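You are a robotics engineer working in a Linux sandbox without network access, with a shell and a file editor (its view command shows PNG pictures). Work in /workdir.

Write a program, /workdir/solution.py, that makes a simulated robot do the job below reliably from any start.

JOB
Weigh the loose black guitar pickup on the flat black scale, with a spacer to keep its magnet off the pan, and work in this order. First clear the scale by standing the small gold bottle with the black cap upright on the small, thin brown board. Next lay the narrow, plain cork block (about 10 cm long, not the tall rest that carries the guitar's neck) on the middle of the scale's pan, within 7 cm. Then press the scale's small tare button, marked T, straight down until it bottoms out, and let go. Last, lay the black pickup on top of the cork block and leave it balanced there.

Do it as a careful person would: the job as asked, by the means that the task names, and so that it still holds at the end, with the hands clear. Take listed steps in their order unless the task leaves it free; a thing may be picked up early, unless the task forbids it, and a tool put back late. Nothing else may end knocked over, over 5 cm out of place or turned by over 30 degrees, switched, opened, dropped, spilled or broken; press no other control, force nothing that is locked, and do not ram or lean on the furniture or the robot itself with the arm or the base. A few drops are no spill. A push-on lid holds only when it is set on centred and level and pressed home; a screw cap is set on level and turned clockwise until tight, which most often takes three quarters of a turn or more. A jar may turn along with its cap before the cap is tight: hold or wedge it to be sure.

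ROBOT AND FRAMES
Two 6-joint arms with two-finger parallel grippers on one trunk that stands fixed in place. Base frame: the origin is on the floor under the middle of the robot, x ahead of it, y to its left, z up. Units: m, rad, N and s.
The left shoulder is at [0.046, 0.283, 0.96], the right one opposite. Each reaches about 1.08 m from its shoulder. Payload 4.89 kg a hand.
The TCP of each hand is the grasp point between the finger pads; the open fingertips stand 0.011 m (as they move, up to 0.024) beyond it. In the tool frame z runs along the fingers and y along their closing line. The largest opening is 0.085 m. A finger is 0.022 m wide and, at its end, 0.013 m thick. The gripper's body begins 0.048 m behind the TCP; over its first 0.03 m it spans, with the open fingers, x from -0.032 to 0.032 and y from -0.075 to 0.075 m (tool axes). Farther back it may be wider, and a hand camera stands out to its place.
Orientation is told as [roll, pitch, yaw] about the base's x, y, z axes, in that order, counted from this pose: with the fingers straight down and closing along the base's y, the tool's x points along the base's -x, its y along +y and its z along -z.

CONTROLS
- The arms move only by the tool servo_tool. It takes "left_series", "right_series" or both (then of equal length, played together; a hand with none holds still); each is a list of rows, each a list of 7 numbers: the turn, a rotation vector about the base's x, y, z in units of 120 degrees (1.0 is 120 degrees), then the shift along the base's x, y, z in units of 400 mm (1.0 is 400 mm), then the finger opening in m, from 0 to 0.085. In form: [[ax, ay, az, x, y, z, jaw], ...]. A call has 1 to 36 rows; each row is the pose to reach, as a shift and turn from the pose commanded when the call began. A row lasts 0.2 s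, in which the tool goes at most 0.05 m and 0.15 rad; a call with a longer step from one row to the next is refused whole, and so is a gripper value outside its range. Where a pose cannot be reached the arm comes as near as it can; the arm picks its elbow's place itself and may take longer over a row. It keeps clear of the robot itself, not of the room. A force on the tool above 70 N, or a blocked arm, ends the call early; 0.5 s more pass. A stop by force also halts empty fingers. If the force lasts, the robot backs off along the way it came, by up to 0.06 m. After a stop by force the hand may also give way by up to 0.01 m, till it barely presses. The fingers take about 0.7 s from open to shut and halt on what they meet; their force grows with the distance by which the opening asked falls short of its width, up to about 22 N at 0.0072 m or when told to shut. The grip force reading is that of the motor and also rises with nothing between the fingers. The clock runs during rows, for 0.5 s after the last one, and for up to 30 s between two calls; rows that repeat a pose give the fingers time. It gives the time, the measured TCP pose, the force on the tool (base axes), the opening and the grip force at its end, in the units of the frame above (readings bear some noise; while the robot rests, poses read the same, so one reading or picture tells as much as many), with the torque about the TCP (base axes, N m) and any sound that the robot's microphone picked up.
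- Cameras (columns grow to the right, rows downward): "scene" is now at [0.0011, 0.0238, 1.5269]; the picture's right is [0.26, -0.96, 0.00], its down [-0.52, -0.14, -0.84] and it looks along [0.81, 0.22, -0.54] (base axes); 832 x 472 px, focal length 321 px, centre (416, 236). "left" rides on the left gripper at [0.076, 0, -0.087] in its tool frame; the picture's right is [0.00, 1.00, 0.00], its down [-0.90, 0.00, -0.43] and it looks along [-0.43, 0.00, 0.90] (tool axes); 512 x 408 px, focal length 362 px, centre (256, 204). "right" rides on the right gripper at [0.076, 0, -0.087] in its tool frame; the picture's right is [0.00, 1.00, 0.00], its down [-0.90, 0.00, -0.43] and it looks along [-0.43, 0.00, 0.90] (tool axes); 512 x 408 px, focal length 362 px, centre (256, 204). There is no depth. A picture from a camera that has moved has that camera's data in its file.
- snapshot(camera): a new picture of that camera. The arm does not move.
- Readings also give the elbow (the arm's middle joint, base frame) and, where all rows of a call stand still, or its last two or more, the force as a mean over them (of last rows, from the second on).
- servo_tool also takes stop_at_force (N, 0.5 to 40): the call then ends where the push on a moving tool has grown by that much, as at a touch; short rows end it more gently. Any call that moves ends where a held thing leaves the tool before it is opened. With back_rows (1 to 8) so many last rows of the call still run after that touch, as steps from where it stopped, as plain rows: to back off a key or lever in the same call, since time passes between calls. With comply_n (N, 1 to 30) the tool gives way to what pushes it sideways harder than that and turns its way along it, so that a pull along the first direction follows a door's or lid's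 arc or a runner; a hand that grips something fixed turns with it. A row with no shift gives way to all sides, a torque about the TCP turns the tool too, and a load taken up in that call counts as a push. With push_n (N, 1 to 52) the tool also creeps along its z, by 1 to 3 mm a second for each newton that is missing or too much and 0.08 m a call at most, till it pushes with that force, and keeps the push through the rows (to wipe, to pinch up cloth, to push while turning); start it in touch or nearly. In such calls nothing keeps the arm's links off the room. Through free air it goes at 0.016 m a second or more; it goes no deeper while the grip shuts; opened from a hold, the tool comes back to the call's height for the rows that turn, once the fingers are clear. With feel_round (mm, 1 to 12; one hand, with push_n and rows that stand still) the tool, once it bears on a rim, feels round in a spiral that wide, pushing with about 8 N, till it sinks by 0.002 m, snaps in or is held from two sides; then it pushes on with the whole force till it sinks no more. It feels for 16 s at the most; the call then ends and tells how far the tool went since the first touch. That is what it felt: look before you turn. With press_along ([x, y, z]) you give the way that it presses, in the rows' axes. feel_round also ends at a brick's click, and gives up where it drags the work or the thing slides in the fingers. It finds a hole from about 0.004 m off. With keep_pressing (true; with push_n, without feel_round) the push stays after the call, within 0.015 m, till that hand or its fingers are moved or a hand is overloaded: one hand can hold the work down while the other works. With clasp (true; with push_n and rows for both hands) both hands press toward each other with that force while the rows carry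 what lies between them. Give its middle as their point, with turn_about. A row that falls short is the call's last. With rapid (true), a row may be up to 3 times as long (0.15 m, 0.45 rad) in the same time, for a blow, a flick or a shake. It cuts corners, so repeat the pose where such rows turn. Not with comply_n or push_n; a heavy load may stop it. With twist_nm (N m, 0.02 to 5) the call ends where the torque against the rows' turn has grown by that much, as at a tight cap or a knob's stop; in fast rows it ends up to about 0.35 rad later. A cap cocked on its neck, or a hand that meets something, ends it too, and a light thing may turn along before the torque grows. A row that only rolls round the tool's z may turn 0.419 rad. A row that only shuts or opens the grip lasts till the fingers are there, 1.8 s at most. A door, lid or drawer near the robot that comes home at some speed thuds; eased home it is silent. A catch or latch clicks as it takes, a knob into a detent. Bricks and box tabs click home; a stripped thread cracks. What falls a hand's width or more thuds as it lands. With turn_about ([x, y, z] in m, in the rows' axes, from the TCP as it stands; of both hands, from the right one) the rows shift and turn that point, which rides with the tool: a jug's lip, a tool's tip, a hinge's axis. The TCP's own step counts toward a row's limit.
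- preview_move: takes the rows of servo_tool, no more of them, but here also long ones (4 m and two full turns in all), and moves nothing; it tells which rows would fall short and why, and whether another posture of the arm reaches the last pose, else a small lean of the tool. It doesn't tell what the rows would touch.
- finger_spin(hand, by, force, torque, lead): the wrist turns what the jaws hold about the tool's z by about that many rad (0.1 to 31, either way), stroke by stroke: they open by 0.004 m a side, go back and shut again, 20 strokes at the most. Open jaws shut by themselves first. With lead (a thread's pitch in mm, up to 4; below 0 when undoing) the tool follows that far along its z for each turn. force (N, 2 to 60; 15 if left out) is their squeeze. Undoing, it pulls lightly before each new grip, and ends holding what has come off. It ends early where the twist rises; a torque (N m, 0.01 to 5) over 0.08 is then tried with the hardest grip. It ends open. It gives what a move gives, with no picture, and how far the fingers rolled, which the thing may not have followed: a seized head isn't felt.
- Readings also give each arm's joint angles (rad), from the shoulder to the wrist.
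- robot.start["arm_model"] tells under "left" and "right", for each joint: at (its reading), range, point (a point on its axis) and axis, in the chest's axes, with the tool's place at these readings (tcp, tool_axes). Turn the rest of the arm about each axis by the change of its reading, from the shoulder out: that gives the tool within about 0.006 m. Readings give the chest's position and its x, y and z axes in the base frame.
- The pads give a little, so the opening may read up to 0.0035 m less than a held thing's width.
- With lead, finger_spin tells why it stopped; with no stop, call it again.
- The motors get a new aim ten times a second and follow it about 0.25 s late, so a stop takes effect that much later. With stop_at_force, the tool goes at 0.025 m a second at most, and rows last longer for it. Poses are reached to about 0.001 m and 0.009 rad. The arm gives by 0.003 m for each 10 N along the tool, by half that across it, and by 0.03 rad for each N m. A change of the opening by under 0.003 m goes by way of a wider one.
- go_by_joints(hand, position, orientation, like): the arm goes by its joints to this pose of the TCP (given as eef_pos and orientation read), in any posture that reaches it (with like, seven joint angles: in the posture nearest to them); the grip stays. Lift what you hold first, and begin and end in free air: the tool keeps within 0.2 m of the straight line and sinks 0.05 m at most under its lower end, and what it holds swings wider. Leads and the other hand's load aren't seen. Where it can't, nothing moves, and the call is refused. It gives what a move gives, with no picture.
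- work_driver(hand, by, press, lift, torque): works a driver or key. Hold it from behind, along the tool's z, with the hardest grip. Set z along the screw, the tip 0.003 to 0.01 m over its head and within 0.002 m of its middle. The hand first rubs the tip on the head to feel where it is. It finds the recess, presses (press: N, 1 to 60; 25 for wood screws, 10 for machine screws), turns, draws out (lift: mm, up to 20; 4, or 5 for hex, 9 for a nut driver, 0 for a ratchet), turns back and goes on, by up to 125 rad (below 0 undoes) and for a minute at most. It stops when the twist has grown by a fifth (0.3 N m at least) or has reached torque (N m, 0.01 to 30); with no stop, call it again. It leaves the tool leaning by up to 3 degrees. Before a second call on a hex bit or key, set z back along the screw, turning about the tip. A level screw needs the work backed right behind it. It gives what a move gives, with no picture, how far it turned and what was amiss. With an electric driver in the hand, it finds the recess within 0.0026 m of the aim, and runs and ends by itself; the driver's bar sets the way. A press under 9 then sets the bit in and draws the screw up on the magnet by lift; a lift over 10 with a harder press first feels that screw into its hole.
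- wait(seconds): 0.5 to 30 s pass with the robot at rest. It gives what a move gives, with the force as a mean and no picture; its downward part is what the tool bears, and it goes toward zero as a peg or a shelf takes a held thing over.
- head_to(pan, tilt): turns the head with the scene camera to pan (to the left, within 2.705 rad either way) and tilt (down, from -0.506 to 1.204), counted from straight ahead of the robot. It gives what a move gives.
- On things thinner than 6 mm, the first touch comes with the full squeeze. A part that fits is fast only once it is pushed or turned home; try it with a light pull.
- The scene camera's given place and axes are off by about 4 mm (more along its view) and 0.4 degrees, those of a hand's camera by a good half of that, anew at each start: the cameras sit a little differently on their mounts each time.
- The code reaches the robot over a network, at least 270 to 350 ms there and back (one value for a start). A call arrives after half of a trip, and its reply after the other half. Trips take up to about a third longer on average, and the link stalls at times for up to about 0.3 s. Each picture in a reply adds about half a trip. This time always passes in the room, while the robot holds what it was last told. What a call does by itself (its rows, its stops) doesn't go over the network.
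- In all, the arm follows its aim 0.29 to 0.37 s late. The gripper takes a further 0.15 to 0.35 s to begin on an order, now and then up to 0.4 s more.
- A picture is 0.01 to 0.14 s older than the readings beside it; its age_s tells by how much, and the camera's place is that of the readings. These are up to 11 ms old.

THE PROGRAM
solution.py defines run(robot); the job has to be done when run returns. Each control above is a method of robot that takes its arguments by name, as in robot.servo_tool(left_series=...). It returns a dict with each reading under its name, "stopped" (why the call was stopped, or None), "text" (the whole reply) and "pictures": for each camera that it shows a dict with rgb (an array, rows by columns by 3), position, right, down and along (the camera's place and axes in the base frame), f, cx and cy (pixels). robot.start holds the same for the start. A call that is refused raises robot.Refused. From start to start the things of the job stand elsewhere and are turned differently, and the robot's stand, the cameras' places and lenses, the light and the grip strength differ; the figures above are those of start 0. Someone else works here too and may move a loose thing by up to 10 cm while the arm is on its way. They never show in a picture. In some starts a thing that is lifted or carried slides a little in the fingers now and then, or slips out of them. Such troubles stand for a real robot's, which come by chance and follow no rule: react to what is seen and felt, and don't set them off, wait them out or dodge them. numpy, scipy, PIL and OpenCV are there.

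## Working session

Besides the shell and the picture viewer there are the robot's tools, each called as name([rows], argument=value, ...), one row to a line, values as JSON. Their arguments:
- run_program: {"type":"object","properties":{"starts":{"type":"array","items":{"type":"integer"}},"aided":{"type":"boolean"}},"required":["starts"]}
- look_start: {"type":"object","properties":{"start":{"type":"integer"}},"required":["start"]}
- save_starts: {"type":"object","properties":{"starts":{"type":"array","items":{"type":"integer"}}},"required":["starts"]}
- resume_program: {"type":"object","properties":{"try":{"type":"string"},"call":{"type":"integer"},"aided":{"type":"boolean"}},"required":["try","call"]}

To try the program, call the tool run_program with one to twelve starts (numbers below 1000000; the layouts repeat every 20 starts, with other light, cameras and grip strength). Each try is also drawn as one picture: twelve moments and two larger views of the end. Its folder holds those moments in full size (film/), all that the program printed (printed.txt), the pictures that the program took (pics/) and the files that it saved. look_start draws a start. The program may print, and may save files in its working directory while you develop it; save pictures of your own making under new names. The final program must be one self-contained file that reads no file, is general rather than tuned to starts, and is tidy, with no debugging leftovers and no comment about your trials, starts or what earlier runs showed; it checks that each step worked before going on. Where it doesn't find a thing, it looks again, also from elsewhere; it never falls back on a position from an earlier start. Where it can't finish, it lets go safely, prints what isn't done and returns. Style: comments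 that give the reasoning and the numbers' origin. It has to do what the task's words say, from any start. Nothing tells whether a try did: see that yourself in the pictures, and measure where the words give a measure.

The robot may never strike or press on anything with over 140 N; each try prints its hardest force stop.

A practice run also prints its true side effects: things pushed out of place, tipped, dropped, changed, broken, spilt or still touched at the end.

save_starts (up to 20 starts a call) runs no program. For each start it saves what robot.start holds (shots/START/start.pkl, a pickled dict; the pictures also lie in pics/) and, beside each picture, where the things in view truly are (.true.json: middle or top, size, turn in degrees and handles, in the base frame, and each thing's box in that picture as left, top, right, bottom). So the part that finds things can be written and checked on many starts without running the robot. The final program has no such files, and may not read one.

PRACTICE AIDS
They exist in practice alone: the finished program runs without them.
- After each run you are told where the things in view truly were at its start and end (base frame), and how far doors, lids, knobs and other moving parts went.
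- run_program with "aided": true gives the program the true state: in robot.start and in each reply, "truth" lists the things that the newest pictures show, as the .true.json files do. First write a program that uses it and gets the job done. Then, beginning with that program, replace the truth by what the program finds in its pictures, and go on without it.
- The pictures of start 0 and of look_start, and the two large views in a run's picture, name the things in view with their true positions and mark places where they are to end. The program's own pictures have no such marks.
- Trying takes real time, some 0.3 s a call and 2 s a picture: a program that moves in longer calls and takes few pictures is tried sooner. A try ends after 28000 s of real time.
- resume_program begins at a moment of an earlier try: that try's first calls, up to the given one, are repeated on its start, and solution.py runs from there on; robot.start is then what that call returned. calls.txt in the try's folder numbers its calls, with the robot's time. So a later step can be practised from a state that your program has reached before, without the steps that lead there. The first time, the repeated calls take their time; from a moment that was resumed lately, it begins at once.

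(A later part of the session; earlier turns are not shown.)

View /workdir/dev/m1.png

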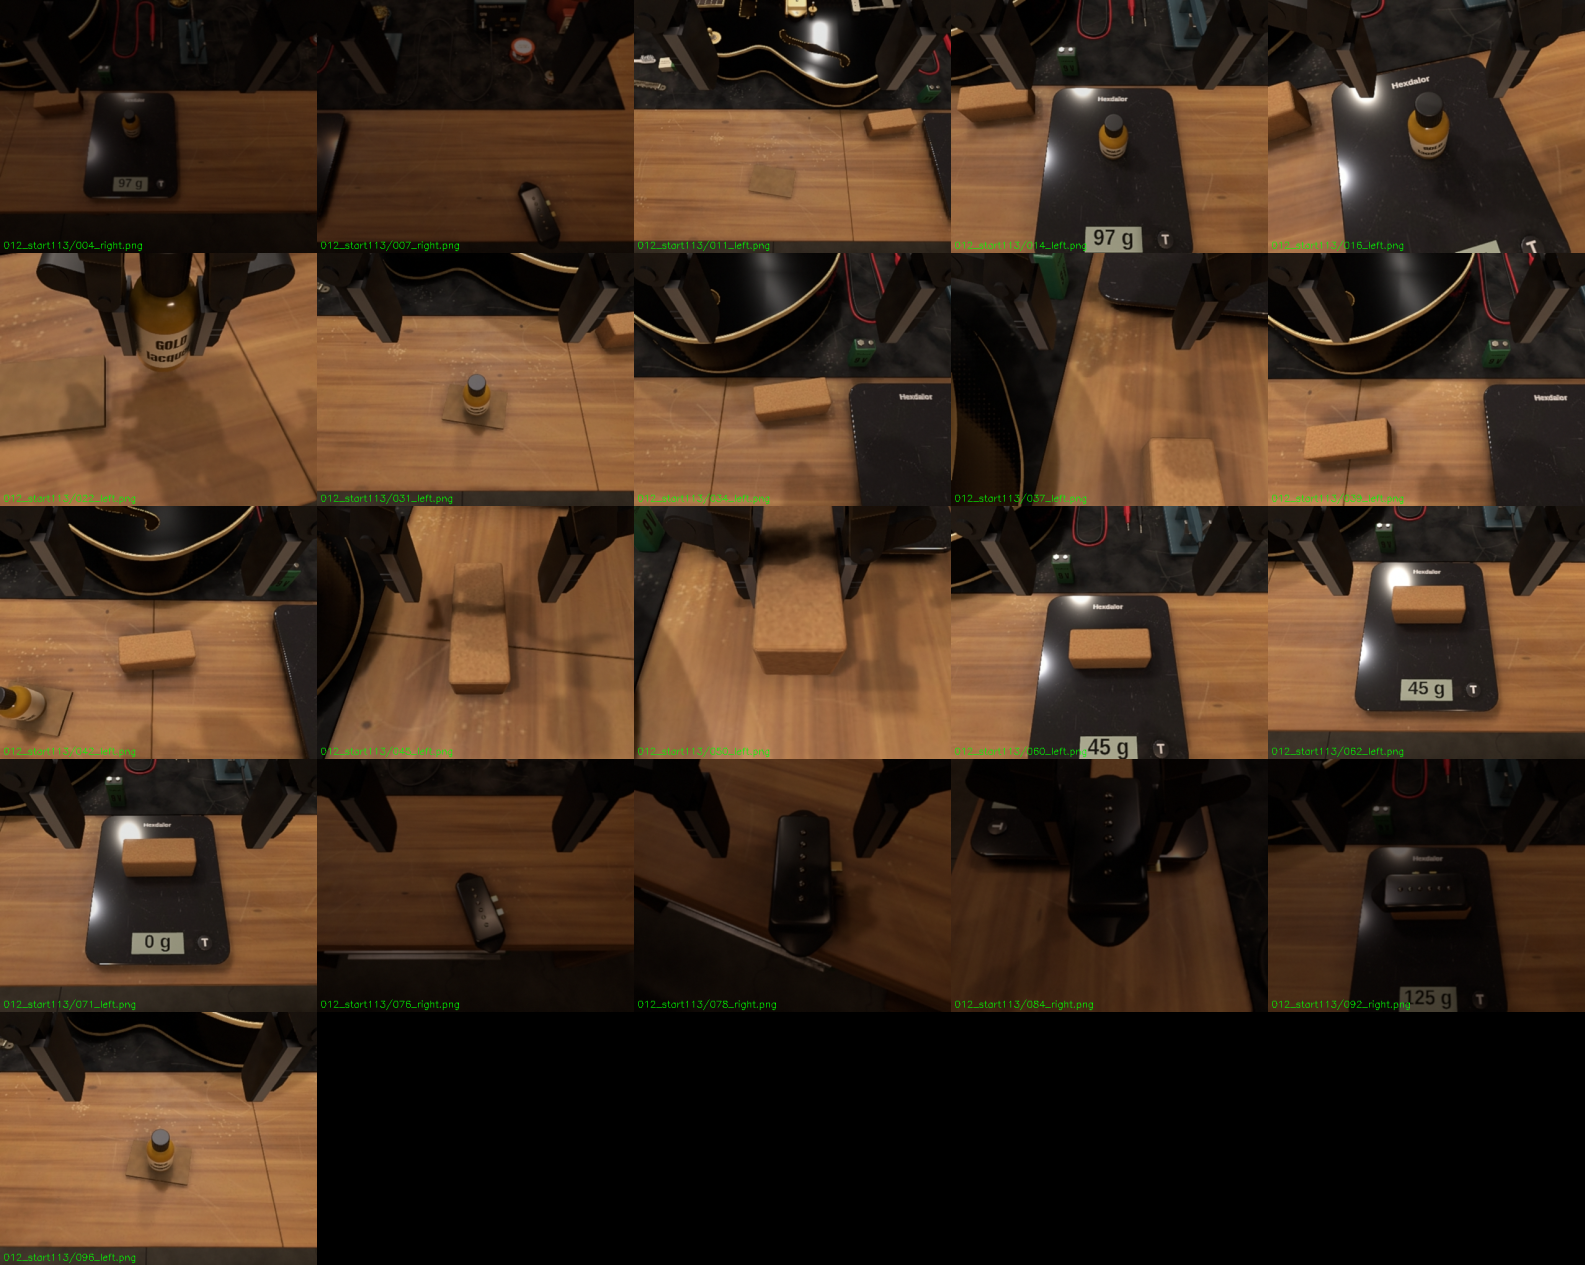

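View /workdir/runs/012_start113/film.png

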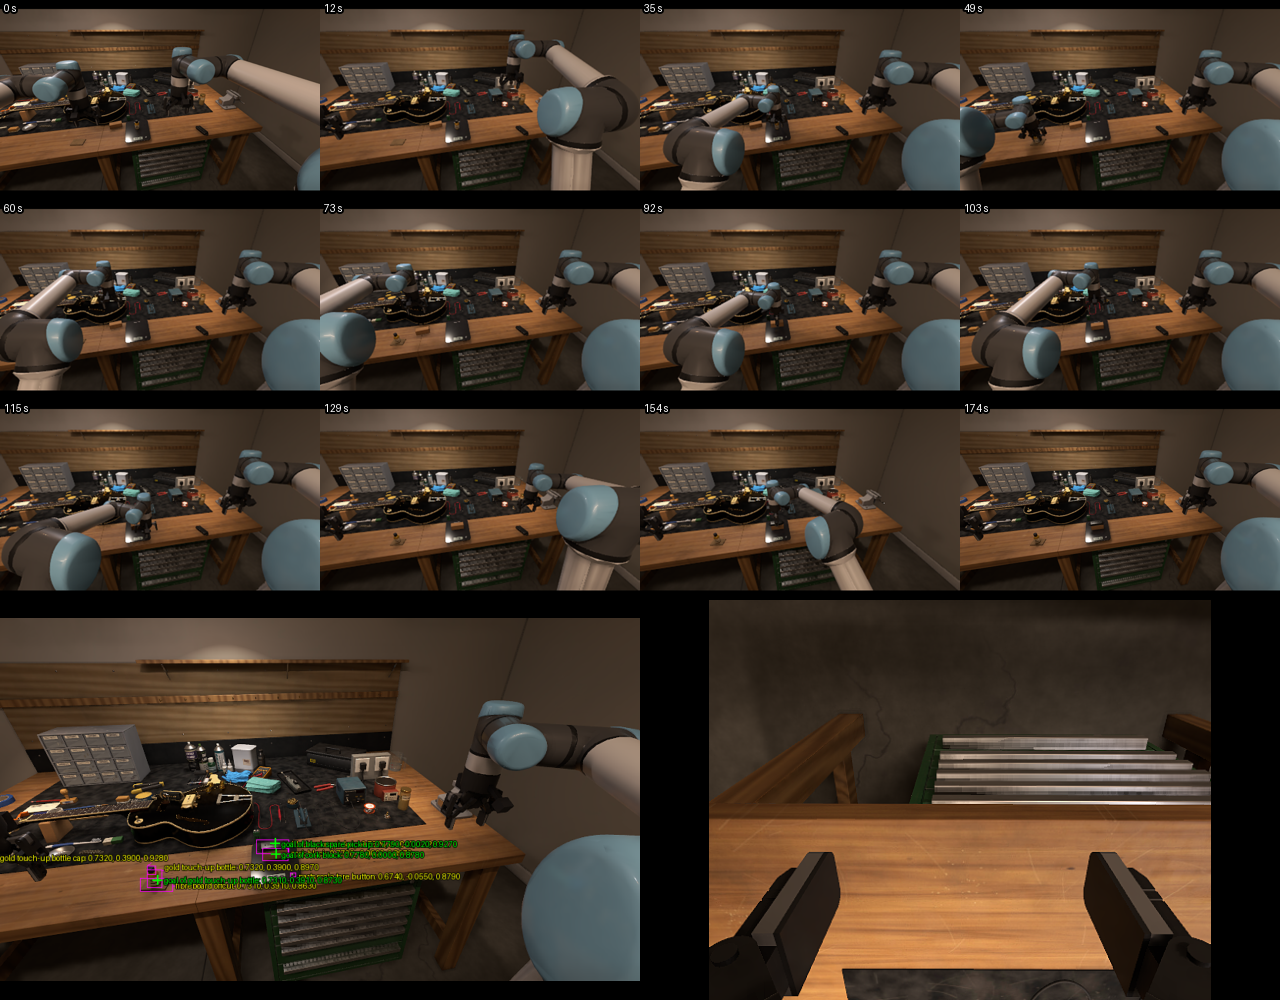

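```bash
cd /workdir; cat dev/p0_head.py dev/p1_vision.py
```

```text
"""Weigh a guitar pickup on a cork spacer.

The job: stand the gold bottle on the board, lay the cork on the scale's pan,
press the tare button, and lay the pickup on the cork.

The hand cameras find each thing by matching a model of its edges and colours.
One loop then does the first step that does not hold yet and looks again, so a
thing that was moved or has slipped is simply found and fetched once more.
Lengths are in m, angles in rad and forces in N, all in the base frame.
"""
import copy
import functools
import itertools
from dataclasses import dataclass, replace

import cv2
import numpy as np
from scipy.spatial import ConvexHull
from scipy.spatial.transform import Rotation

# Measured dimensions. A thing's frame sits in the middle of its box, with x along it
# (the scale: away from its display) and z up (the bottle: toward its cap).
BENCH = 0.860
SIZE = {"scale": (0.220, 0.170, 0.018), "board": (0.080, 0.050, 0.006), "cork": (0.090, 0.036, 0.038),
        "pickup": (0.115, 0.040, 0.020), "bottle": (0.032, 0.032, 0.072)}
PAN_MIDDLE = np.array([0.018, 0.0, 0.009])
DISPLAY = np.array([-0.086, 0.0, 0.009])
BUTTON = np.array([-0.086, -0.055, 0.012])  # middle of its top; it is 16 mm wide and sinks by 2 mm

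UP = np.array([0.0, 0.0, 1.0])
deg = np.radians


class GiveUp(Exception):
    """The job cannot be carried on."""


# ------------------------------------------------------------------ geometry

def wrap(angle, period=2 * np.pi):
    return (angle + period / 2) % period - period / 2


def yawed(angle):
    c, s = np.cos(angle), np.sin(angle)
    return np.array([[c, -s, 0], [s, c, 0], [0, 0, 1.0]])


def pitched(angle):
    c, s = np.cos(angle), np.sin(angle)
    return np.array([[c, 0, s], [0, 1.0, 0], [-s, 0, c]])


def apart(a, b):
    """Distance between two places as seen from above."""
    return np.hypot(a[0] - b[0], a[1] - b[1])


def grid(*ticks):
    """All combinations of some values along each axis."""
    return np.stack(np.meshgrid(*ticks, indexing="ij"), axis=-1)


def box_points(low, high, spacing=0.015):
    """Points that cover the surface of a box."""
    points = grid(*(np.linspace(a, b, int(np.ceil((b - a) / spacing)) + 1) for a, b in zip(low, high))).reshape(-1, 3)
    return points[(np.isclose(points, low) | np.isclose(points, high)).any(axis=1)]


@dataclass
class Column:
    """An obstacle: a rectangle on the bench, filled up to a height."""
    middle: np.ndarray
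    yaw: float
    half: np.ndarray
    top: float

    def local(self, points):
        return (points[..., :2] - self.middle) @ yawed(self.yaw)[:2, :2]

    def gap(self, points):
        """Sideways distance of points from the rectangle, below 0 inside it."""
        beyond = np.abs(self.local(points)) - self.half
        return np.linalg.norm(np.maximum(beyond, 0), axis=-1) + np.minimum(beyond.max(axis=-1), 0)

    def room(self, points):
        """How far a body keeps off it. Heights are known to 1 mm and places to 3 mm, so room above counts threefold."""
        return np.maximum(self.gap(points), 3 * (points[:, 2] - self.top)).min()


@dataclass
class Thing:
    """One of the five things of the job, in a pose."""
    kind: str
    centre: np.ndarray
    axes: np.ndarray
    score: float = 0.0  # how well it matched a picture, 0 to 1
    shown: float = 0.0  # the share of its edges that this picture showed

    @property
    def size(self):
        return np.array(SIZE[self.kind])

    @property
    def tilt(self):
        return np.arccos(np.clip(self.axes[2, 2], -1, 1))

    @property
    def fallen(self):
        """Whether it lies on its side."""
        return self.tilt > deg(60)

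    @property
    def yaw(self):
        """Heading of its long side (a fallen bottle: toward the cap)."""
        axis = self.axes[:, 2 if self.kind == "bottle" and self.fallen else 0]
        return np.arctan2(axis[1], axis[0])

    @property
    def top(self):
        return self.centre[2] + np.abs(self.axes[2]) @ self.size / 2

    @property
    def foot(self):
        return 2 * self.centre[2] - self.top

    @property
    def column(self):
        half = np.abs(yawed(-self.yaw) @ self.axes) @ self.size / 2
        return Column(self.centre[:2], self.yaw, half[:2], self.top)

    def at(self, local):
        """Points of its own frame in the base frame."""
        return self.centre + np.asarray(local) @ self.axes.T

    def surface(self):
        return self.at(box_points(-self.size / 2, self.size / 2))

    def moved(self, turn, shift):
        return replace(self, centre=turn @ self.centre + shift, axes=turn @ self.axes)

    def off(self, other):
        """How far it is from another pose of itself; a turn counts by what it does 4 cm from the middle."""
        axis = 2 if self.kind == "bottle" else 0
        turn = np.linalg.norm(np.cross(self.axes[:, axis], other.axes[:, axis]))
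        return max(np.linalg.norm(self.centre - other.centre), 0.04 * turn)


# ------------------------------------------------------------------ what the things look like

BINS = 12  # edge directions, 15 degrees apart
COLOURS = ("dark", "pale", "dot", "gold", "brass", "label", "wood", "plain", "shade", "board", "not board")
SPOKES = [yawed(a)[:, 0] for a in deg(np.arange(0, 390, 30))]  # a round body as twelve flat faces


class Model:
    """Sample points on a thing's edges and on its coloured patches, in its own frame.

    An edge is (group, start, end, the normals of its two faces, whether it shows as a crease),
    a patch is (colour, point, normal).
    """

    def __init__(self, edges, patches, spacing):
        samples = []
        for group, start, end, one, other, crease in edges:
            count = max(1, round(np.linalg.norm(end - start) / spacing))
            stride = (end - start) / count
            # The corners are rounded, so a tenth is left out at either end.
            samples += [(start + stride * (0.1 * count + 0.8 * (k + 0.5)), stride, one, other, crease, group)
                        for k in range(count)]
        self.edge_points, self.edge_strides, self.one_face, self.other_face, self.crease, groups = (
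            np.array(column, np.float32) for column in zip(*samples))
        self.edge_groups = (groups[:, None] == np.unique(groups)).astype(np.float32)
        self.patch_points, self.patch_normals = (np.array([p[k] for p in patches], np.float32) for k in (1, 2))
        self.colour = np.array([COLOURS.index(p[0]) for p in patches])
        self.patch_groups = (self.colour[:, None] == np.unique(self.colour)).astype(np.float32)


def block_edges(levels, shortest):
    """Edges of the convex body over centred rectangles, each given as (half length, half width, z)."""
    hull = ConvexHull([p for x, y, z in levels for p in itertools.product((-x, x), (-y, y), (z,))])
    for group, (i, j) in enumerate(itertools.combinations(range(len(hull.simplices)), 2)):
        ends = hull.points[np.intersect1d(hull.simplices[i], hull.simplices[j])]
        one, other = hull.equations[[i, j], :3]
        if len(ends) == 2 and one @ other < 0.99 and np.linalg.norm(ends[1] - ends[0]) > shortest:
            yield group, *ends, one, other, one @ other < 0.5


def round_edges(walls, rings):
    """Edges of a turned body: walls are (radius, low z, high z), rings (radius, z, which end they close or 0)."""
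    for a, b in zip(SPOKES, SPOKES[1:]):
        before, after = yawed(deg(-15)) @ a, yawed(deg(15)) @ a
        for group, (radius, low, high) in enumerate(walls):
            yield group, radius * a + low * UP, radius * a + high * UP, before, after, False
        for group, (radius, z, end) in enumerate(rings, len(walls)):
            yield group, radius * a + z * UP, radius * b + z * UP, after, end * UP if end else after, True


def flat(colour, xs, ys, zs, normal=UP):
    """Patches on a flat face."""
    return [(colour, point, normal) for point in itertools.product(xs, ys, zs)]


def band(colour, radius, z, slope=0.0):
    """Patches all round a turned body."""
    return [(colour, radius * a + z * UP, a * np.cos(slope) + UP * np.sin(slope)) for a in SPOKES[1:]]


# Measured on the things themselves, less their rounded edges.
COVER = [(0.0395, 0.018, 0.010), (0.043, 0.0195, -0.002), (0.057, 0.005, -0.002)]
METAL_BASE = [(0.0385, 0.016, -0.002), (0.0385, 0.016, -0.010)]
MODELS = {
    "scale": Model(block_edges([(0.109, 0.084, 0.009), (0.110, 0.085, -0.006)], 0.03),
                   flat("dark", (-0.095, -0.03, 0.03, 0.095), (-0.072, 0.072), (0.009,))
                   + flat("pale", (-0.095, -0.077), (-0.027, 0.027), (0.009,))  # the display
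                   + flat("dark", (-0.086,), (-0.038, 0.038), (0.009,)), 0.025),
    "board": Model(block_edges([(0.040, 0.025, 0.003), (0.040, 0.025, -0.003)], 0.03),
                   flat("board", (-0.033, 0, 0.033), (-0.018, 0, 0.018), (0.003,))
                   + flat("not board", (-0.049, 0.049), (-0.016, 0, 0.016), (-0.003,))
                   + flat("not board", (-0.028, 0, 0.028), (-0.034, 0.034), (-0.003,)), 0.014),
    "cork": Model(block_edges([(0.0445, 0.0178, 0.0185), (0.0445, 0.0178, -0.0185)], 0.03),
                  flat("plain", (-0.034, -0.012, 0.012, 0.034), (-0.008, 0.008), (0.019,))
                  + [p for s in (-1, 1) for p in flat("shade", (0.045 * s,), (-0.009, 0.009), (0,), (s, 0, 0))
                     + flat("shade", (-0.03, 0, 0.03), (0.018 * s,), (0,), (0, s, 0))], 0.014),
    # From above only its black cover shows, with two ears and a row of six screws.
    "pickup": Model(block_edges(COVER, 0.014),
                    flat("dark", (-0.033, -0.011, 0.011, 0.033), (-0.013, 0.013), (0.010,))
                    + flat("dark", (-0.049, 0.049), (0,), (-0.002,))
                    + flat("dot", np.linspace(-0.026, 0.026, 6), (0,), (0.010,)), 0.014),
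    "bottle": Model(round_edges([(0.016, -0.034, 0.005), (0.0095, 0.022, 0.035)],
                                [(0.015, -0.036, -1), (0.016, 0.003, 0), (0.0095, 0.017, 0), (0.009, 0.036, 1)]),
                    band("gold", 0.0152, 0.008, 0.4) + band("gold", 0.0125, 0.013, 0.8)
                    + band("label", 0.016, -0.001) + band("label", 0.016, -0.024)
                    + band("dark", 0.0095, 0.028) + flat("dark", (-0.004, 0.004), (-0.004, 0.004), (0.036,)), 0.018),
}
# Rolled onto its side or its back, the pickup also shows its metal base and the two brass tabs on that.
PICKUP_ROLLED = Model(
    [*block_edges(COVER, 0.014), *((-1 - group, *edge) for group, *edge in block_edges(METAL_BASE, 0.014)
                                   if max(edge[0][2], edge[1][2]) < -0.009)],
    flat("dark", (-0.033, -0.011, 0.011, 0.033), (-0.013, 0.013), (0.010,))
    + flat("dot", np.linspace(-0.026, 0.026, 6), (0,), (0.010,))
    + flat("dark", (-0.03, -0.01, 0.01, 0.03), (0.019,), (0.004,), (0, 1, 0))
    + flat("pale", (-0.033, -0.022, 0.022, 0.033), (0.016,), (-0.007,), (0, 1, 0))
    + flat("dark", (-0.048, 0.048), (0,), (-0.002,), -UP)
    + flat("pale", (-0.032, -0.011, 0.011, 0.032), (-0.009, 0.009), (-0.010,), -UP)
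    + [p for normal in (UP, -UP, (0, 1, 0)) for p in flat("brass", (-0.01, 0.01), (0.026,), (-0.0095,), normal)], 0.014)


# ------------------------------------------------------------------ pictures

def blurred(image, sigma):
    return cv2.GaussianBlur(image, (0, 0), sigma)


def ramp(value, low, high):
    """0 at low and 1 at high, whichever of them is the greater."""
    return np.clip((value - low) / (high - low), 0, 1)


def tones(rgb, floor):
    """Lightness, redness and yellowness as logarithms, so that exposure and colour cast are mere offsets.

    The floor, in grey levels, keeps the grain of dark parts from being blown up.
    """
    red, green, blue = cv2.split(np.log(rgb + floor))
    return (red + green + blue) / 3, red - green, green - blue


def edge_maps(rgb):
    """For each direction, how clearly an edge runs that way (0 to 1); and how spot-like each pixel is."""
    # Hue counts for more than lightness: it parts cork and board from the bench, and shadows leave it alone.
    slopes = [(cv2.Sobel(tone, -1, 1, 0) * weight / 8, cv2.Sobel(tone, -1, 0, 1) * weight / 8)
              for tone, weight in zip(tones(rgb, 15), (1, 4, 1.5))]
    xx, xy, yy = (blurred(sum(s[i] * s[j] for s in slopes), 0.7) for i, j in ((0, 0), (0, 1), (1, 1)))
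    turns = np.arange(BINS, dtype=np.float32) * np.pi / BINS
    along = np.sqrt(np.abs([xx * c * c + 2 * xy * c * s + yy * s * s for c, s in zip(np.cos(turns), np.sin(turns))]))
    strength = np.maximum(np.roll(along, BINS // 2, axis=0) - 1.5 * along, 0)  # much change across, little along
    # Measured against the strongest edge nearby, faint and bold edges count alike; 0.02 is the wood's grain.
    return strength / (0.02 + cv2.dilate(strength.max(axis=0), np.ones((5, 5)))), along.min(axis=0)


def colour_maps(rgb, edges, spots, per_metre):
    """How well each pixel fits each of COLOURS (0 to 1).

    Tones count from those of the bench's wood in the same picture, which takes out light and camera.
    Each ramp spans the gap between the tones measured on that part and on its surroundings.
    """
    light, red, yellow = tones(rgb, 6)
    wood = (red > 0.2) & (yellow > 0.2) & (light > 3.6)  # warm and not dark; if too little shows, its usual tones serve
    light, red, yellow = (tone - (np.median(tone[wood]) if wood.mean() > 0.1 else usual)
                          for tone, usual in ((light, 4.76), (red, 0.37), (yellow, 0.44)))
    woody = ramp(red, -0.2, -0.12) * ramp(yellow, -0.25, -0.15)
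    bare = woody * ramp(yellow, 0.35, 0.2)
    grey = ramp(red, -0.08, -0.16) * ramp(yellow, -0.1, -0.22)
    # The board is a little less red than the wood within some 6 cm of it.
    total, share = (blurred(cv2.resize(m, (64, 51), interpolation=cv2.INTER_AREA), 0.06 * per_metre * 64 / red.shape[1])
                    for m in (bare * red, bare))
    board = bare * ramp(cv2.resize(total / (share + 1e-3), red.shape[::-1]) - red, 0.0, 0.04)
    # The cork has the bench's colour, but no grain that runs one way.
    grain = np.hypot(blurred(edges[0] - edges[6], 3), blurred(edges[3] - edges[9], 3))
    maps = {"dark": grey * (1 - 0.3 * ramp(light, -0.3, 0.1)),  # glare makes black things bright
            "pale": grey * ramp(light, -0.5, -0.1),
            "dot": ramp(cv2.dilate(spots, np.ones((3, 3))), 0.02, 0.08),
            "gold": ramp(yellow, 0.15, 0.4),
            "brass": ramp(yellow, -0.15, 0.0),
            "label": ramp(red, 0.0, -0.06) * ramp(yellow, 0.15, 0.0) * ramp(light, -1.5, -0.9),
            "wood": bare,
            "plain": bare * (1 - 0.8 * ramp(grain, 0.07, 0.14)),
            "shade": woody * ramp(light, 0.0, -0.3),
            "board": board, "not board": 1 - board}
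    return np.array([maps[name] for name in COLOURS], np.float32)


def agreement(evidence, weight, seen, unseen, groups):
    """Geometric mean over groups of samples, so that one good edge cannot make up for a missing one."""
    total = weight @ groups
    means = ((evidence * seen + unseen * (1 - seen)) * weight) @ groups / (total + 1e-9)
    total = np.sqrt(total)
    return np.exp((total * np.log(means + 0.05)).sum(axis=1) / (total.sum(axis=1) + 1e-9)) - 0.05


class View:
    """A hand camera's picture, prepared for matching models against it."""

    def __init__(self, picture):
        self.position = np.array(picture["position"])
        self.axes = np.column_stack([picture[k] for k in ("right", "down", "along")])
        distance = (self.position[2] - BENCH - 0.04) / max(0.5, -self.axes[2, 2])
        zoom = min(1.0, distance / picture["f"] / 0.0006)  # detail under 0.6 mm is only texture
        rgb = cv2.resize(np.asarray(picture["rgb"], np.float32), None, fx=zoom, fy=zoom, interpolation=cv2.INTER_AREA)
        self.f, self.middle = picture["f"] * zoom, np.array([picture["cx"], picture["cy"]]) * zoom - 0.5
        self.grey = rgb.mean(axis=2)
        self.free = np.zeros_like(self.grey)  # 1 where nothing known blocks the view
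        self.free[3:-3, 3:-3] = 1
        edges, spots = edge_maps(blurred(rgb, 0.7))
        colours = colour_maps(blurred(rgb, 1.0), edges, spots, self.f / distance)
        self.wood = colours[COLOURS.index("wood")]
        # The coarse maps forgive 3.5 mm, half a step of the search, and the fine ones 1 mm.
        self.levels = []
        for slack in (0.0035, 0.001):
            radius = slack * self.f / distance
            disc = cv2.getStructuringElement(cv2.MORPH_ELLIPSE, (2 * round(radius) + 1,) * 2)
            self.levels.append([np.array([blurred(cv2.dilate(m, disc), 0.3 + radius / 2) for m in edges]),
                                np.array([blurred(m, 0.3 + radius / 2) for m in colours])])

    def pixels(self, points):
        local = (np.asarray(points) - self.position) @ self.axes
        return self.middle + self.f * local[..., :2] / np.maximum(local[..., 2:], 0.01)

    def shows(self, points):
        """Which points are in the picture and seen from steeply enough above to tell their place."""
        pixels, rays = self.pixels(points), self.position - points
        steep = rays[..., 2] > np.sin(deg(35)) * np.linalg.norm(rays, axis=-1)
        return steep & ((pixels > 0) & (pixels < self.free.shape[::-1])).all(axis=-1)

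    def sample(self, image, points):
        return cv2.remap(image, self.pixels(points).astype(np.float32), None, cv2.INTER_LINEAR)

    def without(self, bodies, margin=2):
        """This view with whatever lies behind some convex bodies counted as unseen."""
        view = copy.copy(self)
        view.free = self.free.copy()
        for points in bodies:
            outline = cv2.convexHull(np.round(self.pixels(points)).astype(np.int32))
            cv2.fillConvexPoly(view.free, outline, 0)
            cv2.polylines(view.free, [outline], True, 0, 2 * margin + 1)
        return view

    def match(self, kind, centres, axes, fine, unseen):
        """Score many poses of a thing, with a value for its unseen parts; also gives the share of its edges in view."""
        model = PICKUP_ROLLED if kind == "pickup" and axes[0, 2, 2] < 0.5 else MODELS[kind]
        free, (edges, colours) = self.free, self.levels[fine]
        turn = (self.axes.T @ axes).astype(np.float32)
        shift = ((centres - self.position) @ self.axes).astype(np.float32).T[..., None]
        distance = np.linalg.norm(shift, axis=0)

        def turned(vectors):
            return np.moveaxis(turn @ vectors.T, -2, 0)

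        def placed(points):
            x, y, z = place = turned(points) + shift
            scale = np.float32(self.f) / np.maximum(z, 0.01)
            column = np.clip(x * scale + np.float32(self.middle[0] + 0.5), 0, free.shape[1] - 1).astype(np.int32)
            row = np.clip(y * scale + np.float32(self.middle[1] + 0.5), 0, free.shape[0] - 1).astype(np.int32)
            return place, row * free.shape[1] + column

        def facing(normals, place):
            x, y, z = turned(normals)
            return (x * place[0] + y * place[1] + z * place[2]) / -distance

        place, pixel = placed(model.edge_points)
        dx, dy, dz = turned(model.edge_strides)
        right, down = dx - place[0] * dz / place[2], dy - place[1] * dz / place[2]
        direction = (np.arctan2(down, right) * (BINS / np.pi) + (BINS + 0.5)).astype(np.int32) % BINS
        # An edge shows as an outline, where just one of its faces is turned to the camera,
        # or as a crease, which fades as a face gets too slanted to part it from the outline.
        one, other = facing(model.one_face, place), facing(model.other_face, place)
        weight = np.hypot(right, down) * ((one * other < 0) + model.crease * ramp(np.minimum(one, other), 0.05, 0.35))
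        seen = free.take(pixel)
        shape = agreement(edges.take(direction * free.size + pixel), weight, seen, unseen, model.edge_groups)
        shown = (weight * seen).sum(axis=1) / (weight.sum(axis=1) + 1e-9)

        place, pixel = placed(model.patch_points)
        weight = ramp(facing(model.patch_normals, place), 0.1, 0.4)
        evidence = colours.take(model.colour * free.size + pixel)
        return shape * agreement(evidence, weight, free.take(pixel), unseen, model.patch_groups), shown

    def refine(self, thing, unseen):
        """Climb in x, y and yaw, by ever smaller steps, to the best match near a pose."""
        steps = grid(*[(0, -1, 1)] * 3).reshape(-1, 3)
        for size, fine in ((0.0025, False), (0.0015, True), (0.0006, True)):
            shifts = size * steps * [1, 1, 0]
            turns = np.array([yawed(k * size / (thing.size.max() / 2)) for k in steps[:, 2]])
            for _ in range(4):
                centres, axes = thing.centre + shifts, turns @ thing.axes
                scores, shown = self.match(thing.kind, centres, axes, fine, unseen)
                best = scores.argmax()
                thing = Thing(thing.kind, centres[best], axes[best], scores[best], shown[best])
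                if best == 0:
                    break
        return thing

    def search(self, kind, batches, unseen):
        """The six best distinct matches among batches of poses (centres, axes), refined."""
        guesses, kept = [], []
        for centres, axes in batches:
            scores, _ = self.match(kind, centres, axes, False, unseen)
            axes = np.broadcast_to(axes, (len(centres), 3, 3))
            guesses += [Thing(kind, centres[i], axes[i], scores[i]) for i in np.argsort(-scores)[:5]]
        for guess in sorted(guesses, key=lambda g: -g.score):
            if len(kept) < 6 and all(guess.off(other) > 0.01 for other in kept):
                kept.append(guess)
        return [self.refine(guess, unseen) for guess in kept]

    def reads_zero(self, scale):
        """Whether the display shows "0 g"; None if it cannot be read."""
        strip = scale.at(DISPLAY + grid(np.arange(-20, 21), np.arange(-40, 41), [0])[:, :, 0] / 1000)
        patch = self.sample(self.grey, strip)  # 1 mm a pixel
        # The lit window is 26 x 62 mm; it is sought within the error of the scale's pose.
        window = cv2.copyMakeBorder(np.ones((25, 61), np.float32), 2, 2, 2, 2, cv2.BORDER_CONSTANT)
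        _, fit, _, (left, top) = cv2.minMaxLoc(cv2.matchTemplate(patch, window, cv2.TM_CCOEFF_NORMED))
        inside = patch[top + 5:top + 24, left + 5:left + 60]
        inked = np.flatnonzero((inside < 0.7 * np.percentile(inside, 80)).sum(axis=0) >= 2)
        if fit < 0.6 or not len(inked) or not self.sample(self.free, strip).all():
            return None
        return bool(np.ptp(inked) < 36)  # "0 g" is 30 mm wide, two digits make it 43 mm
```

save_starts(starts=[200,201,202,203,204,205,206,207,208,209,210,211,212,213,214,215,216,217,218,219])

```text
shots/200: start.pkl, pics/000_scene.true.json, pics/000_right.true.json, pics/000_left.true.json
shots/201: start.pkl, pics/000_scene.true.json, pics/000_right.true.json, pics/000_left.true.json
shots/202: start.pkl, pics/000_scene.true.json, pics/000_right.true.json, pics/000_left.true.json
shots/203: start.pkl, pics/000_scene.true.json, pics/000_right.true.json, pics/000_left.true.json
shots/204: start.pkl, pics/000_scene.true.json, pics/000_right.true.json, pics/000_left.true.json
shots/205: start.pkl, pics/000_scene.true.json, pics/000_right.true.json, pics/000_left.true.json
shots/206: start.pkl, pics/000_scene.true.json, pics/000_right.true.json, pics/000_left.true.json
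shots/207: start.pkl, pics/000_scene.true.json, pics/000_right.true.json, pics/000_left.true.json
shots/208: start.pkl, pics/000_scene.true.json, pics/000_right.true.json, pics/000_left.true.json
shots/209: start.pkl, pics/000_scene.true.json, pics/000_right.true.json, pics/000_left.true.json
shots/210: start.pkl, pics/000_scene.true.json, pics/000_right.true.json, pics/000_left.true.json
shots/211: start.pkl, pics/000_scene.true.json, pics/000_right.true.json, pics/000_left.true.json
shots/212: start.pkl, pics/000_scene.true.json, pics/000_right.true.json, pics/000_left.true.json
shots/213: start.pkl, pics/000_scene.true.json, pics/000_right.true.json, pics/000_left.true.json
shots/214: start.pkl, pics/000_scene.true.json, pics/000_right.true.json, pics/000_left.true.json
shots/215: start.pkl, pics/000_scene.true.json, pics/000_right.true.json, pics/000_left.true.json
shots/216: start.pkl, pics/000_scene.true.json, pics/000_right.true.json, pics/000_left.true.json
shots/217: start.pkl, pics/000_scene.true.json, pics/000_right.true.json, pics/000_left.true.json
shots/218: start.pkl, pics/000_scene.true.json, pics/000_right.true.json, pics/000_left.true.json
shots/219: start.pkl, pics/000_scene.true.json, pics/000_right.true.json, pics/000_left.true.json
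```

save_starts(starts=[220,221,222,223,224,225,226,227,228,229,230,231,232,233,234,235,236,237,238,239])

```text
shots/220: start.pkl, pics/000_scene.true.json, pics/000_right.true.json, pics/000_left.true.json
shots/221: start.pkl, pics/000_scene.true.json, pics/000_right.true.json, pics/000_left.true.json
shots/222: start.pkl, pics/000_scene.true.json, pics/000_right.true.json, pics/000_left.true.json
shots/223: start.pkl, pics/000_scene.true.json, pics/000_right.true.json, pics/000_left.true.json
shots/224: start.pkl, pics/000_scene.true.json, pics/000_right.true.json, pics/000_left.true.json
shots/225: start.pkl, pics/000_scene.true.json, pics/000_right.true.json, pics/000_left.true.json
shots/226: start.pkl, pics/000_scene.true.json, pics/000_right.true.json, pics/000_left.true.json
shots/227: start.pkl, pics/000_scene.true.json, pics/000_right.true.json, pics/000_left.true.json
shots/228: start.pkl, pics/000_scene.true.json, pics/000_right.true.json, pics/000_left.true.json
shots/229: start.pkl, pics/000_scene.true.json, pics/000_right.true.json, pics/000_left.true.json
shots/230: start.pkl, pics/000_scene.true.json, pics/000_right.true.json, pics/000_left.true.json
shots/231: start.pkl, pics/000_scene.true.json, pics/000_right.true.json, pics/000_left.true.json
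shots/232: start.pkl, pics/000_scene.true.json, pics/000_right.true.json, pics/000_left.true.json
shots/233: start.pkl, pics/000_scene.true.json, pics/000_right.true.json, pics/000_left.true.json
shots/234: start.pkl, pics/000_scene.true.json, pics/000_right.true.json, pics/000_left.true.json
shots/235: start.pkl, pics/000_scene.true.json, pics/000_right.true.json, pics/000_left.true.json
shots/236: start.pkl, pics/000_scene.true.json, pics/000_right.true.json, pics/000_left.true.json
shots/237: start.pkl, pics/000_scene.true.json, pics/000_right.true.json, pics/000_left.true.json
shots/238: start.pkl, pics/000_scene.true.json, pics/000_right.true.json, pics/000_left.true.json
shots/239: start.pkl, pics/000_scene.true.json, pics/000_right.true.json, pics/000_left.true.json
```

save_starts(starts=[240,241,242,243,244,245,246,247,248,249,250,251,252,253,254,255,256,257,258,259])

```text
shots/240: start.pkl, pics/000_scene.true.json, pics/000_right.true.json, pics/000_left.true.json
shots/241: start.pkl, pics/000_scene.true.json, pics/000_right.true.json, pics/000_left.true.json
shots/242: start.pkl, pics/000_scene.true.json, pics/000_right.true.json, pics/000_left.true.json
shots/243: start.pkl, pics/000_scene.true.json, pics/000_right.true.json, pics/000_left.true.json
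shots/244: start.pkl, pics/000_scene.true.json, pics/000_right.true.json, pics/000_left.true.json
shots/245: start.pkl, pics/000_scene.true.json, pics/000_right.true.json, pics/000_left.true.json
shots/246: start.pkl, pics/000_scene.true.json, pics/000_right.true.json, pics/000_left.true.json
shots/247: start.pkl, pics/000_scene.true.json, pics/000_right.true.json, pics/000_left.true.json
shots/248: start.pkl, pics/000_scene.true.json, pics/000_right.true.json, pics/000_left.true.json
shots/249: start.pkl, pics/000_scene.true.json, pics/000_right.true.json, pics/000_left.true.json
shots/250: start.pkl, pics/000_scene.true.json, pics/000_right.true.json, pics/000_left.true.json
shots/251: start.pkl, pics/000_scene.true.json, pics/000_right.true.json, pics/000_left.true.json
shots/252: start.pkl, pics/000_scene.true.json, pics/000_right.true.json, pics/000_left.true.json
shots/253: start.pkl, pics/000_scene.true.json, pics/000_right.true.json, pics/000_left.true.json
shots/254: start.pkl, pics/000_scene.true.json, pics/000_right.true.json, pics/000_left.true.json
shots/255: start.pkl, pics/000_scene.true.json, pics/000_right.true.json, pics/000_left.true.json
shots/256: start.pkl, pics/000_scene.true.json, pics/000_right.true.json, pics/000_left.true.json
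shots/257: start.pkl, pics/000_scene.true.json, pics/000_right.true.json, pics/000_left.true.json
shots/258: start.pkl, pics/000_scene.true.json, pics/000_right.true.json, pics/000_left.true.json
shots/259: start.pkl, pics/000_scene.true.json, pics/000_right.true.json, pics/000_left.true.json
```

save_starts(starts=[260,261,262,263,264,265,266,267,268,269,270,271,272,273,274,275,276,277,278,279])

```text
shots/260: start.pkl, pics/000_scene.true.json, pics/000_right.true.json, pics/000_left.true.json
shots/261: start.pkl, pics/000_scene.true.json, pics/000_right.true.json, pics/000_left.true.json
shots/262: start.pkl, pics/000_scene.true.json, pics/000_right.true.json, pics/000_left.true.json
shots/263: start.pkl, pics/000_scene.true.json, pics/000_right.true.json, pics/000_left.true.json
shots/264: start.pkl, pics/000_scene.true.json, pics/000_right.true.json, pics/000_left.true.json
shots/265: start.pkl, pics/000_scene.true.json, pics/000_right.true.json, pics/000_left.true.json
shots/266: start.pkl, pics/000_scene.true.json, pics/000_right.true.json, pics/000_left.true.json
shots/267: start.pkl, pics/000_scene.true.json, pics/000_right.true.json, pics/000_left.true.json
shots/268: start.pkl, pics/000_scene.true.json, pics/000_right.true.json, pics/000_left.true.json
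shots/269: start.pkl, pics/000_scene.true.json, pics/000_right.true.json, pics/000_left.true.json
shots/270: start.pkl, pics/000_scene.true.json, pics/000_right.true.json, pics/000_left.true.json
shots/271: start.pkl, pics/000_scene.true.json, pics/000_right.true.json, pics/000_left.true.json
shots/272: start.pkl, pics/000_scene.true.json, pics/000_right.true.json, pics/000_left.true.json
shots/273: start.pkl, pics/000_scene.true.json, pics/000_right.true.json, pics/000_left.true.json
shots/274: start.pkl, pics/000_scene.true.json, pics/000_right.true.json, pics/000_left.true.json
shots/275: start.pkl, pics/000_scene.true.json, pics/000_right.true.json, pics/000_left.true.json
shots/276: start.pkl, pics/000_scene.true.json, pics/000_right.true.json, pics/000_left.true.json
shots/277: start.pkl, pics/000_scene.true.json, pics/000_right.true.json, pics/000_left.true.json
shots/278: start.pkl, pics/000_scene.true.json, pics/000_right.true.json, pics/000_left.true.json
shots/279: start.pkl, pics/000_scene.true.json, pics/000_right.true.json, pics/000_left.true.json
```

save_starts(starts=[280,281,282,283,284,285,286,287,288,289,290,291,292,293,294,295,296,297,298,299])

```text
shots/280: start.pkl, pics/000_scene.true.json, pics/000_right.true.json, pics/000_left.true.json
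shots/281: start.pkl, pics/000_scene.true.json, pics/000_right.true.json, pics/000_left.true.json
shots/282: start.pkl, pics/000_scene.true.json, pics/000_right.true.json, pics/000_left.true.json
shots/283: start.pkl, pics/000_scene.true.json, pics/000_right.true.json, pics/000_left.true.json
shots/284: start.pkl, pics/000_scene.true.json, pics/000_right.true.json, pics/000_left.true.json
shots/285: start.pkl, pics/000_scene.true.json, pics/000_right.true.json, pics/000_left.true.json
shots/286: start.pkl, pics/000_scene.true.json, pics/000_right.true.json, pics/000_left.true.json
shots/287: start.pkl, pics/000_scene.true.json, pics/000_right.true.json, pics/000_left.true.json
shots/288: start.pkl, pics/000_scene.true.json, pics/000_right.true.json, pics/000_left.true.json
shots/289: start.pkl, pics/000_scene.true.json, pics/000_right.true.json, pics/000_left.true.json
shots/290: start.pkl, pics/000_scene.true.json, pics/000_right.true.json, pics/000_left.true.json
shots/291: start.pkl, pics/000_scene.true.json, pics/000_right.true.json, pics/000_left.true.json
shots/292: start.pkl, pics/000_scene.true.json, pics/000_right.true.json, pics/000_left.true.json
shots/293: start.pkl, pics/000_scene.true.json, pics/000_right.true.json, pics/000_left.true.json
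shots/294: start.pkl, pics/000_scene.true.json, pics/000_right.true.json, pics/000_left.true.json
shots/295: start.pkl, pics/000_scene.true.json, pics/000_right.true.json, pics/000_left.true.json
shots/296: start.pkl, pics/000_scene.true.json, pics/000_right.true.json, pics/000_left.true.json
shots/297: start.pkl, pics/000_scene.true.json, pics/000_right.true.json, pics/000_left.true.json
shots/298: start.pkl, pics/000_scene.true.json, pics/000_right.true.json, pics/000_left.true.json
shots/299: start.pkl, pics/000_scene.true.json, pics/000_right.true.json, pics/000_left.true.json
```

```bash
cd /workdir; cat dev/p1b_bench.py; cat dev/v5.py; ls shots | tr '\n' ' '
```

```text
# ------------------------------------------------------------------ what is where

# From the bottom up: a thing can lie on those before it and be hidden by those after it.
KINDS = ("scale", "board", "cork", "pickup", "bottle")
LOOSE = KINDS[2:]
# A thing in full view scores 0.5 to 0.85. These limits lie above what wood grain and clutter reach.
SURE = {"scale": 0.30, "board": 0.43, "cork": 0.45, "pickup": 0.45, "bottle": 0.28}
# What a hidden part of a model counts for: little when seeking a thing, and about as much as
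# a good match when only asking whether the picture speaks against its known place.
DOUBT, TRUST = 0.2, 0.7
STILL_THERE = 0.33  # a wholly hidden thing scores TRUST squared, a missing one under 0.25
CLUTTER = BENCH + 0.085  # the guitar is the tallest thing next to the bare strip of the bench


def attitudes(kind):
    """The ways in which a thing rests level, in steps that the coarse match bridges."""
    if kind == "scale":
        return [yawed(a) for a in deg(np.arange(-45, 46, 5))]
    if kind == "bottle":
        return [np.eye(3)] + [yawed(a) @ pitched(deg(90)) for a in deg(np.arange(0, 360, 15))]
    return [yawed(a) for a in deg(np.arange(0, 180, 10))]


# Rolled about its length, the pickup rests on the rims of base and cover, on the cover's tapered side or on its back.
ROLLED = [yawed(a) @ pitched(roll) @ yawed(deg(90)) for roll in deg([61, 98, 180]) for a in deg(np.arange(0, 360, 10))]


class Bench:
    """Where the things are, and where the bare strip of wood in front of the cluttered mat runs."""

    def __init__(self):
        self.things = {}
        self.last_place = {}
        self.hunches = {}  # for a lost thing, the best match on the strip that fell short of SURE
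        self.handled = set()  # things that have been in a hand, and so may lie askew
        self.faint = set()  # things that match poorly where they lie
        self.front = self.back = None

    def note(self, thing):
        self.things[thing.kind], self.last_place[thing.kind] = thing, thing.centre
        self.hunches.pop(thing.kind, None)

    def disturb(self, kind, place):
        """A hand has left a thing near a place; how it lies there is for a picture to tell."""
        self.things.pop(kind, None)
        self.last_place[kind] = place
        self.handled.add(kind)
        self.faint.discard(kind)

    def columns(self, without):
        """The obstacles on the strip: all things but one, and the tare button, which must not be brushed."""
        columns = [thing.column for kind, thing in self.things.items() if kind != without]
        if "scale" in self.things:
            button = self.things["scale"].at(BUTTON)
            columns.append(Column(button[:2], 0.0, np.array([0.008, 0.008]), button[2] + 0.002))
        return columns

    def mat(self, inset=0.0):
        """All that lies behind the strip, as one obstacle."""
        return Column(np.array([self.back + inset + 1, 0]), 0.0, np.array([1.0, 2.0]), CLUTTER)

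    def carriers(self, kind):
        """Columns of the things that this one can lie on."""
        return [self.things[k].column for k in KINDS[:min(3, KINDS.index(kind))] if k in self.things and kind in LOOSE]

    def ground(self, kind, points):
        """The height at which a thing with its middle over these points would rest."""
        height = np.full(points.shape[:-1], BENCH)
        for column in self.carriers(kind):
            height = np.where(column.gap(points) < 0, np.maximum(height, column.top), height)
        return height

    def find_strip(self, view):
        """The strip is the longest run of lines across the picture that have wood on them."""
        xs = np.arange(0.4, 1.1, 0.002)
        points = grid(xs, np.arange(-0.8, 0.8, 0.01), [BENCH])[:, :, 0]
        seen = view.sample(view.free, points)
        # Wood on 15 % of a line is enough, as the scale and the things cover much of the rest.
        wooden = (view.sample(view.wood, points) * seen).sum(axis=1) > 0.15 * seen.sum(axis=1) + 1
        runs = np.flatnonzero(np.diff(np.r_[False, wooden, False])).reshape(-1, 2)
        first, end = max(runs, key=np.ptp, default=(0, 1))
        if xs[end - 1] - xs[first] > SIZE["scale"][0]:
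            # The bench's front face passes for some 2 cm more of its top.
            self.front, self.back = xs[first] + 0.02, xs[end - 1]

    def places(self, view, kind):
        """Points 6 mm apart on the ground in view: the strip and the mat's edge."""
        places = grid(np.arange(self.front, self.back + 0.06, 0.006), np.arange(-0.9, 0.9, 0.006), [0.0]).reshape(-1, 3)
        places[:, 2] = self.ground(kind, places)
        return places[view.shows(places + SIZE[kind][2] / 2 * UP)]

    def level_poses(self, kind, places, ways):
        """For each way to rest, a batch of poses that covers the places."""
        for axes in ways if len(places) else ():
            yield places + np.abs(axes[2]) @ SIZE[kind] / 2 * UP, axes[None]

    def propped_poses(self, kind, places):
        """With its middle beyond the edge of another, a thing rests on that edge and on its own far end."""
        half = np.array(SIZE[kind]) / 2
        for column in self.carriers(kind):
            local, gap, step = column.local(places), column.gap(places), column.top - places[:, 2]
            side = np.eye(2)[(np.abs(local) - column.half).argmax(axis=1)]
            outward = (np.sign(local) * side) @ yawed(column.yaw)[:, :2].T
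            for axes in attitudes(kind):
                extent = np.abs(outward @ axes) @ half
                # Steeper than 35 degrees, a slope of 0.7, it would slide off.
                props = (gap > 0) & (gap < extent) & (step > 0) & (step < 0.7 * (gap + extent))
                if props.any():
                    tilt = np.arctan2(step, gap + extent)[props, None]
                    turns = Rotation.from_rotvec(np.cross(UP, outward[props]) * tilt).as_matrix()
                    height = extent[props, None] * np.sin(tilt) + np.abs(axes[2]) @ half * np.cos(tilt)
                    yield places[props] + height * UP, turns @ axes

    def possible(self, thing):
        """False for a pose that reaches into another thing by more than the 6 mm that the two may be off."""
        points = thing.at(MODELS[thing.kind].edge_points)
        return all(column.room(points) > -0.006 for column in self.carriers(thing.kind))

    def seek(self, view, kind):
        """The best match for a thing anywhere in a view, or None."""
        places = self.places(view, kind)
        found = view.search(kind, self.level_poses(kind, places, attitudes(kind)), DOUBT)
        if kind in self.handled:
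            # After a fall it may lie askew nearby. Propped poses fit more easily by chance, so they count a tenth less.
            near = places[np.linalg.norm(places - self.last_place[kind], axis=1) < 0.2]
            near = near[(near[:, 0] > self.front + 0.02) & (near[:, 0] < self.back - 0.02)]
            found += [replace(t, score=0.9 * t.score) for t in view.search(kind, self.propped_poses(kind, near), DOUBT)]
            found = list(filter(self.possible, found))
            # Glare on the cover can pass for the metal base, so rolled poses come last.
            if kind == "pickup" and all(thing.score < SURE[kind] for thing in found):
                found += filter(self.possible, view.search(kind, self.level_poses(kind, near, ROLLED), DOUBT))
        return max(found, key=lambda thing: thing.score, default=None)

    def update(self, view, kind):
        """Confirm, move or forget a thing. True if the picture shows it."""
        above = LOOSE[max(0, KINDS.index(kind) - 1):]
        view = view.without(self.things[other].surface() for other in above if other in self.things)
        old, bar = self.things.pop(kind, None), SURE[kind]
        if old:
            same = view.refine(old, TRUST)
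            if same.score > (STILL_THERE / 2 if kind in self.faint else STILL_THERE):
                # Less than half of the edges do not fix a pose better than it was known.
                self.note(same if same.shown > 0.5 else replace(old, shown=same.shown))
                bar = max(bar, self.things[kind].score)
        if bar < SURE[kind] + 0.18:  # else nothing could fit much better
            best = self.seek(view, kind)
            if best and best.score > bar:
                self.note(best)
            elif best and kind not in self.things and best.centre[0] < self.back:
                self.hunches[kind] = max(self.hunches.get(kind, best), best, key=lambda thing: thing.score)
        return kind in self.things and self.things[kind].shown > 0.5

    def update_all(self, view):
        """Things met before from the top down, as they hide others; then lost ones from the bottom up."""
        if self.front is None:
            self.find_strip(view)
        if self.front is not None:
            for kind in [k for k in reversed(KINDS) if k in self.last_place]:
                self.update(view, kind)
            for kind in KINDS:
                if kind not in self.things:
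                    self.update(view, kind)
exec(open('dev/v1.py').read().split('for c in')[0])
import glob
R=ROLLED[36+3]; print(R[:,2].round(2), (np.cross(R[:,0],UP)*-np.sign(R[2,1])).round(2))
for c in (74,76,78,80,87,89,91,93,139,141,143):
    b=bench([('scale',(.760,0,.869),0),('cork',(.788,-.004,.897) if c<85 else (.797,-.002,.897),90 if c<85 else 97)],.642,.888,['pickup']); b.last_place['pickup']=np.array([.755,0,.9])
    v=View(load(pic('009_48',c))); t=b.seek(v,'pickup'); print(c,show(t),Planner(b,[]).way_out(t))
for c in (82,84,86):
    b=bench([('scale',(.710,-.05,.869),0),('cork',(.735,-.055,.897),90)],.59,.838,['pickup']); b.last_place['pickup']=np.array([.71,-.05,.9])
    v=View(load(pic('009_55',c))); t=b.seek(v,'pickup'); print(c,show(t))
for c in (120,123,126,128,130,136):
    b=bench([('scale',(.760,-.0,.869),0)],.63,.888,['pickup']); b.last_place['pickup']=np.array([.725,-.13,.9])
    v=View(load(glob.glob('runs/004_start17/pics/%d_*.png'%c)[0])); t=b.seek(v,'pickup'); print(c,show(t),Planner(b,[]).way_out(t))
0 1 10 11 12 13 14 15 16 17 18 19 2 200 201 202 203 204 205 206 207 208 209 210 211 212 213 214 215 216 217 218 219 220 221 222 223 224 225 226 227 228 229 230 231 232 233 234 235 236 237 238 239 240 241 242 243 244 245 246 247 248 249 250 251 252 253 254 255 256 257 258 259 260 261 262 263 264 265 266 267 268 269 270 271 272 273 274 275 276 277 278 279 280 281 282 283 284 285 286 287 288 289 290 291 292 293 294 295 296 297 298 299 3 4 5 6 7 8 9 
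```

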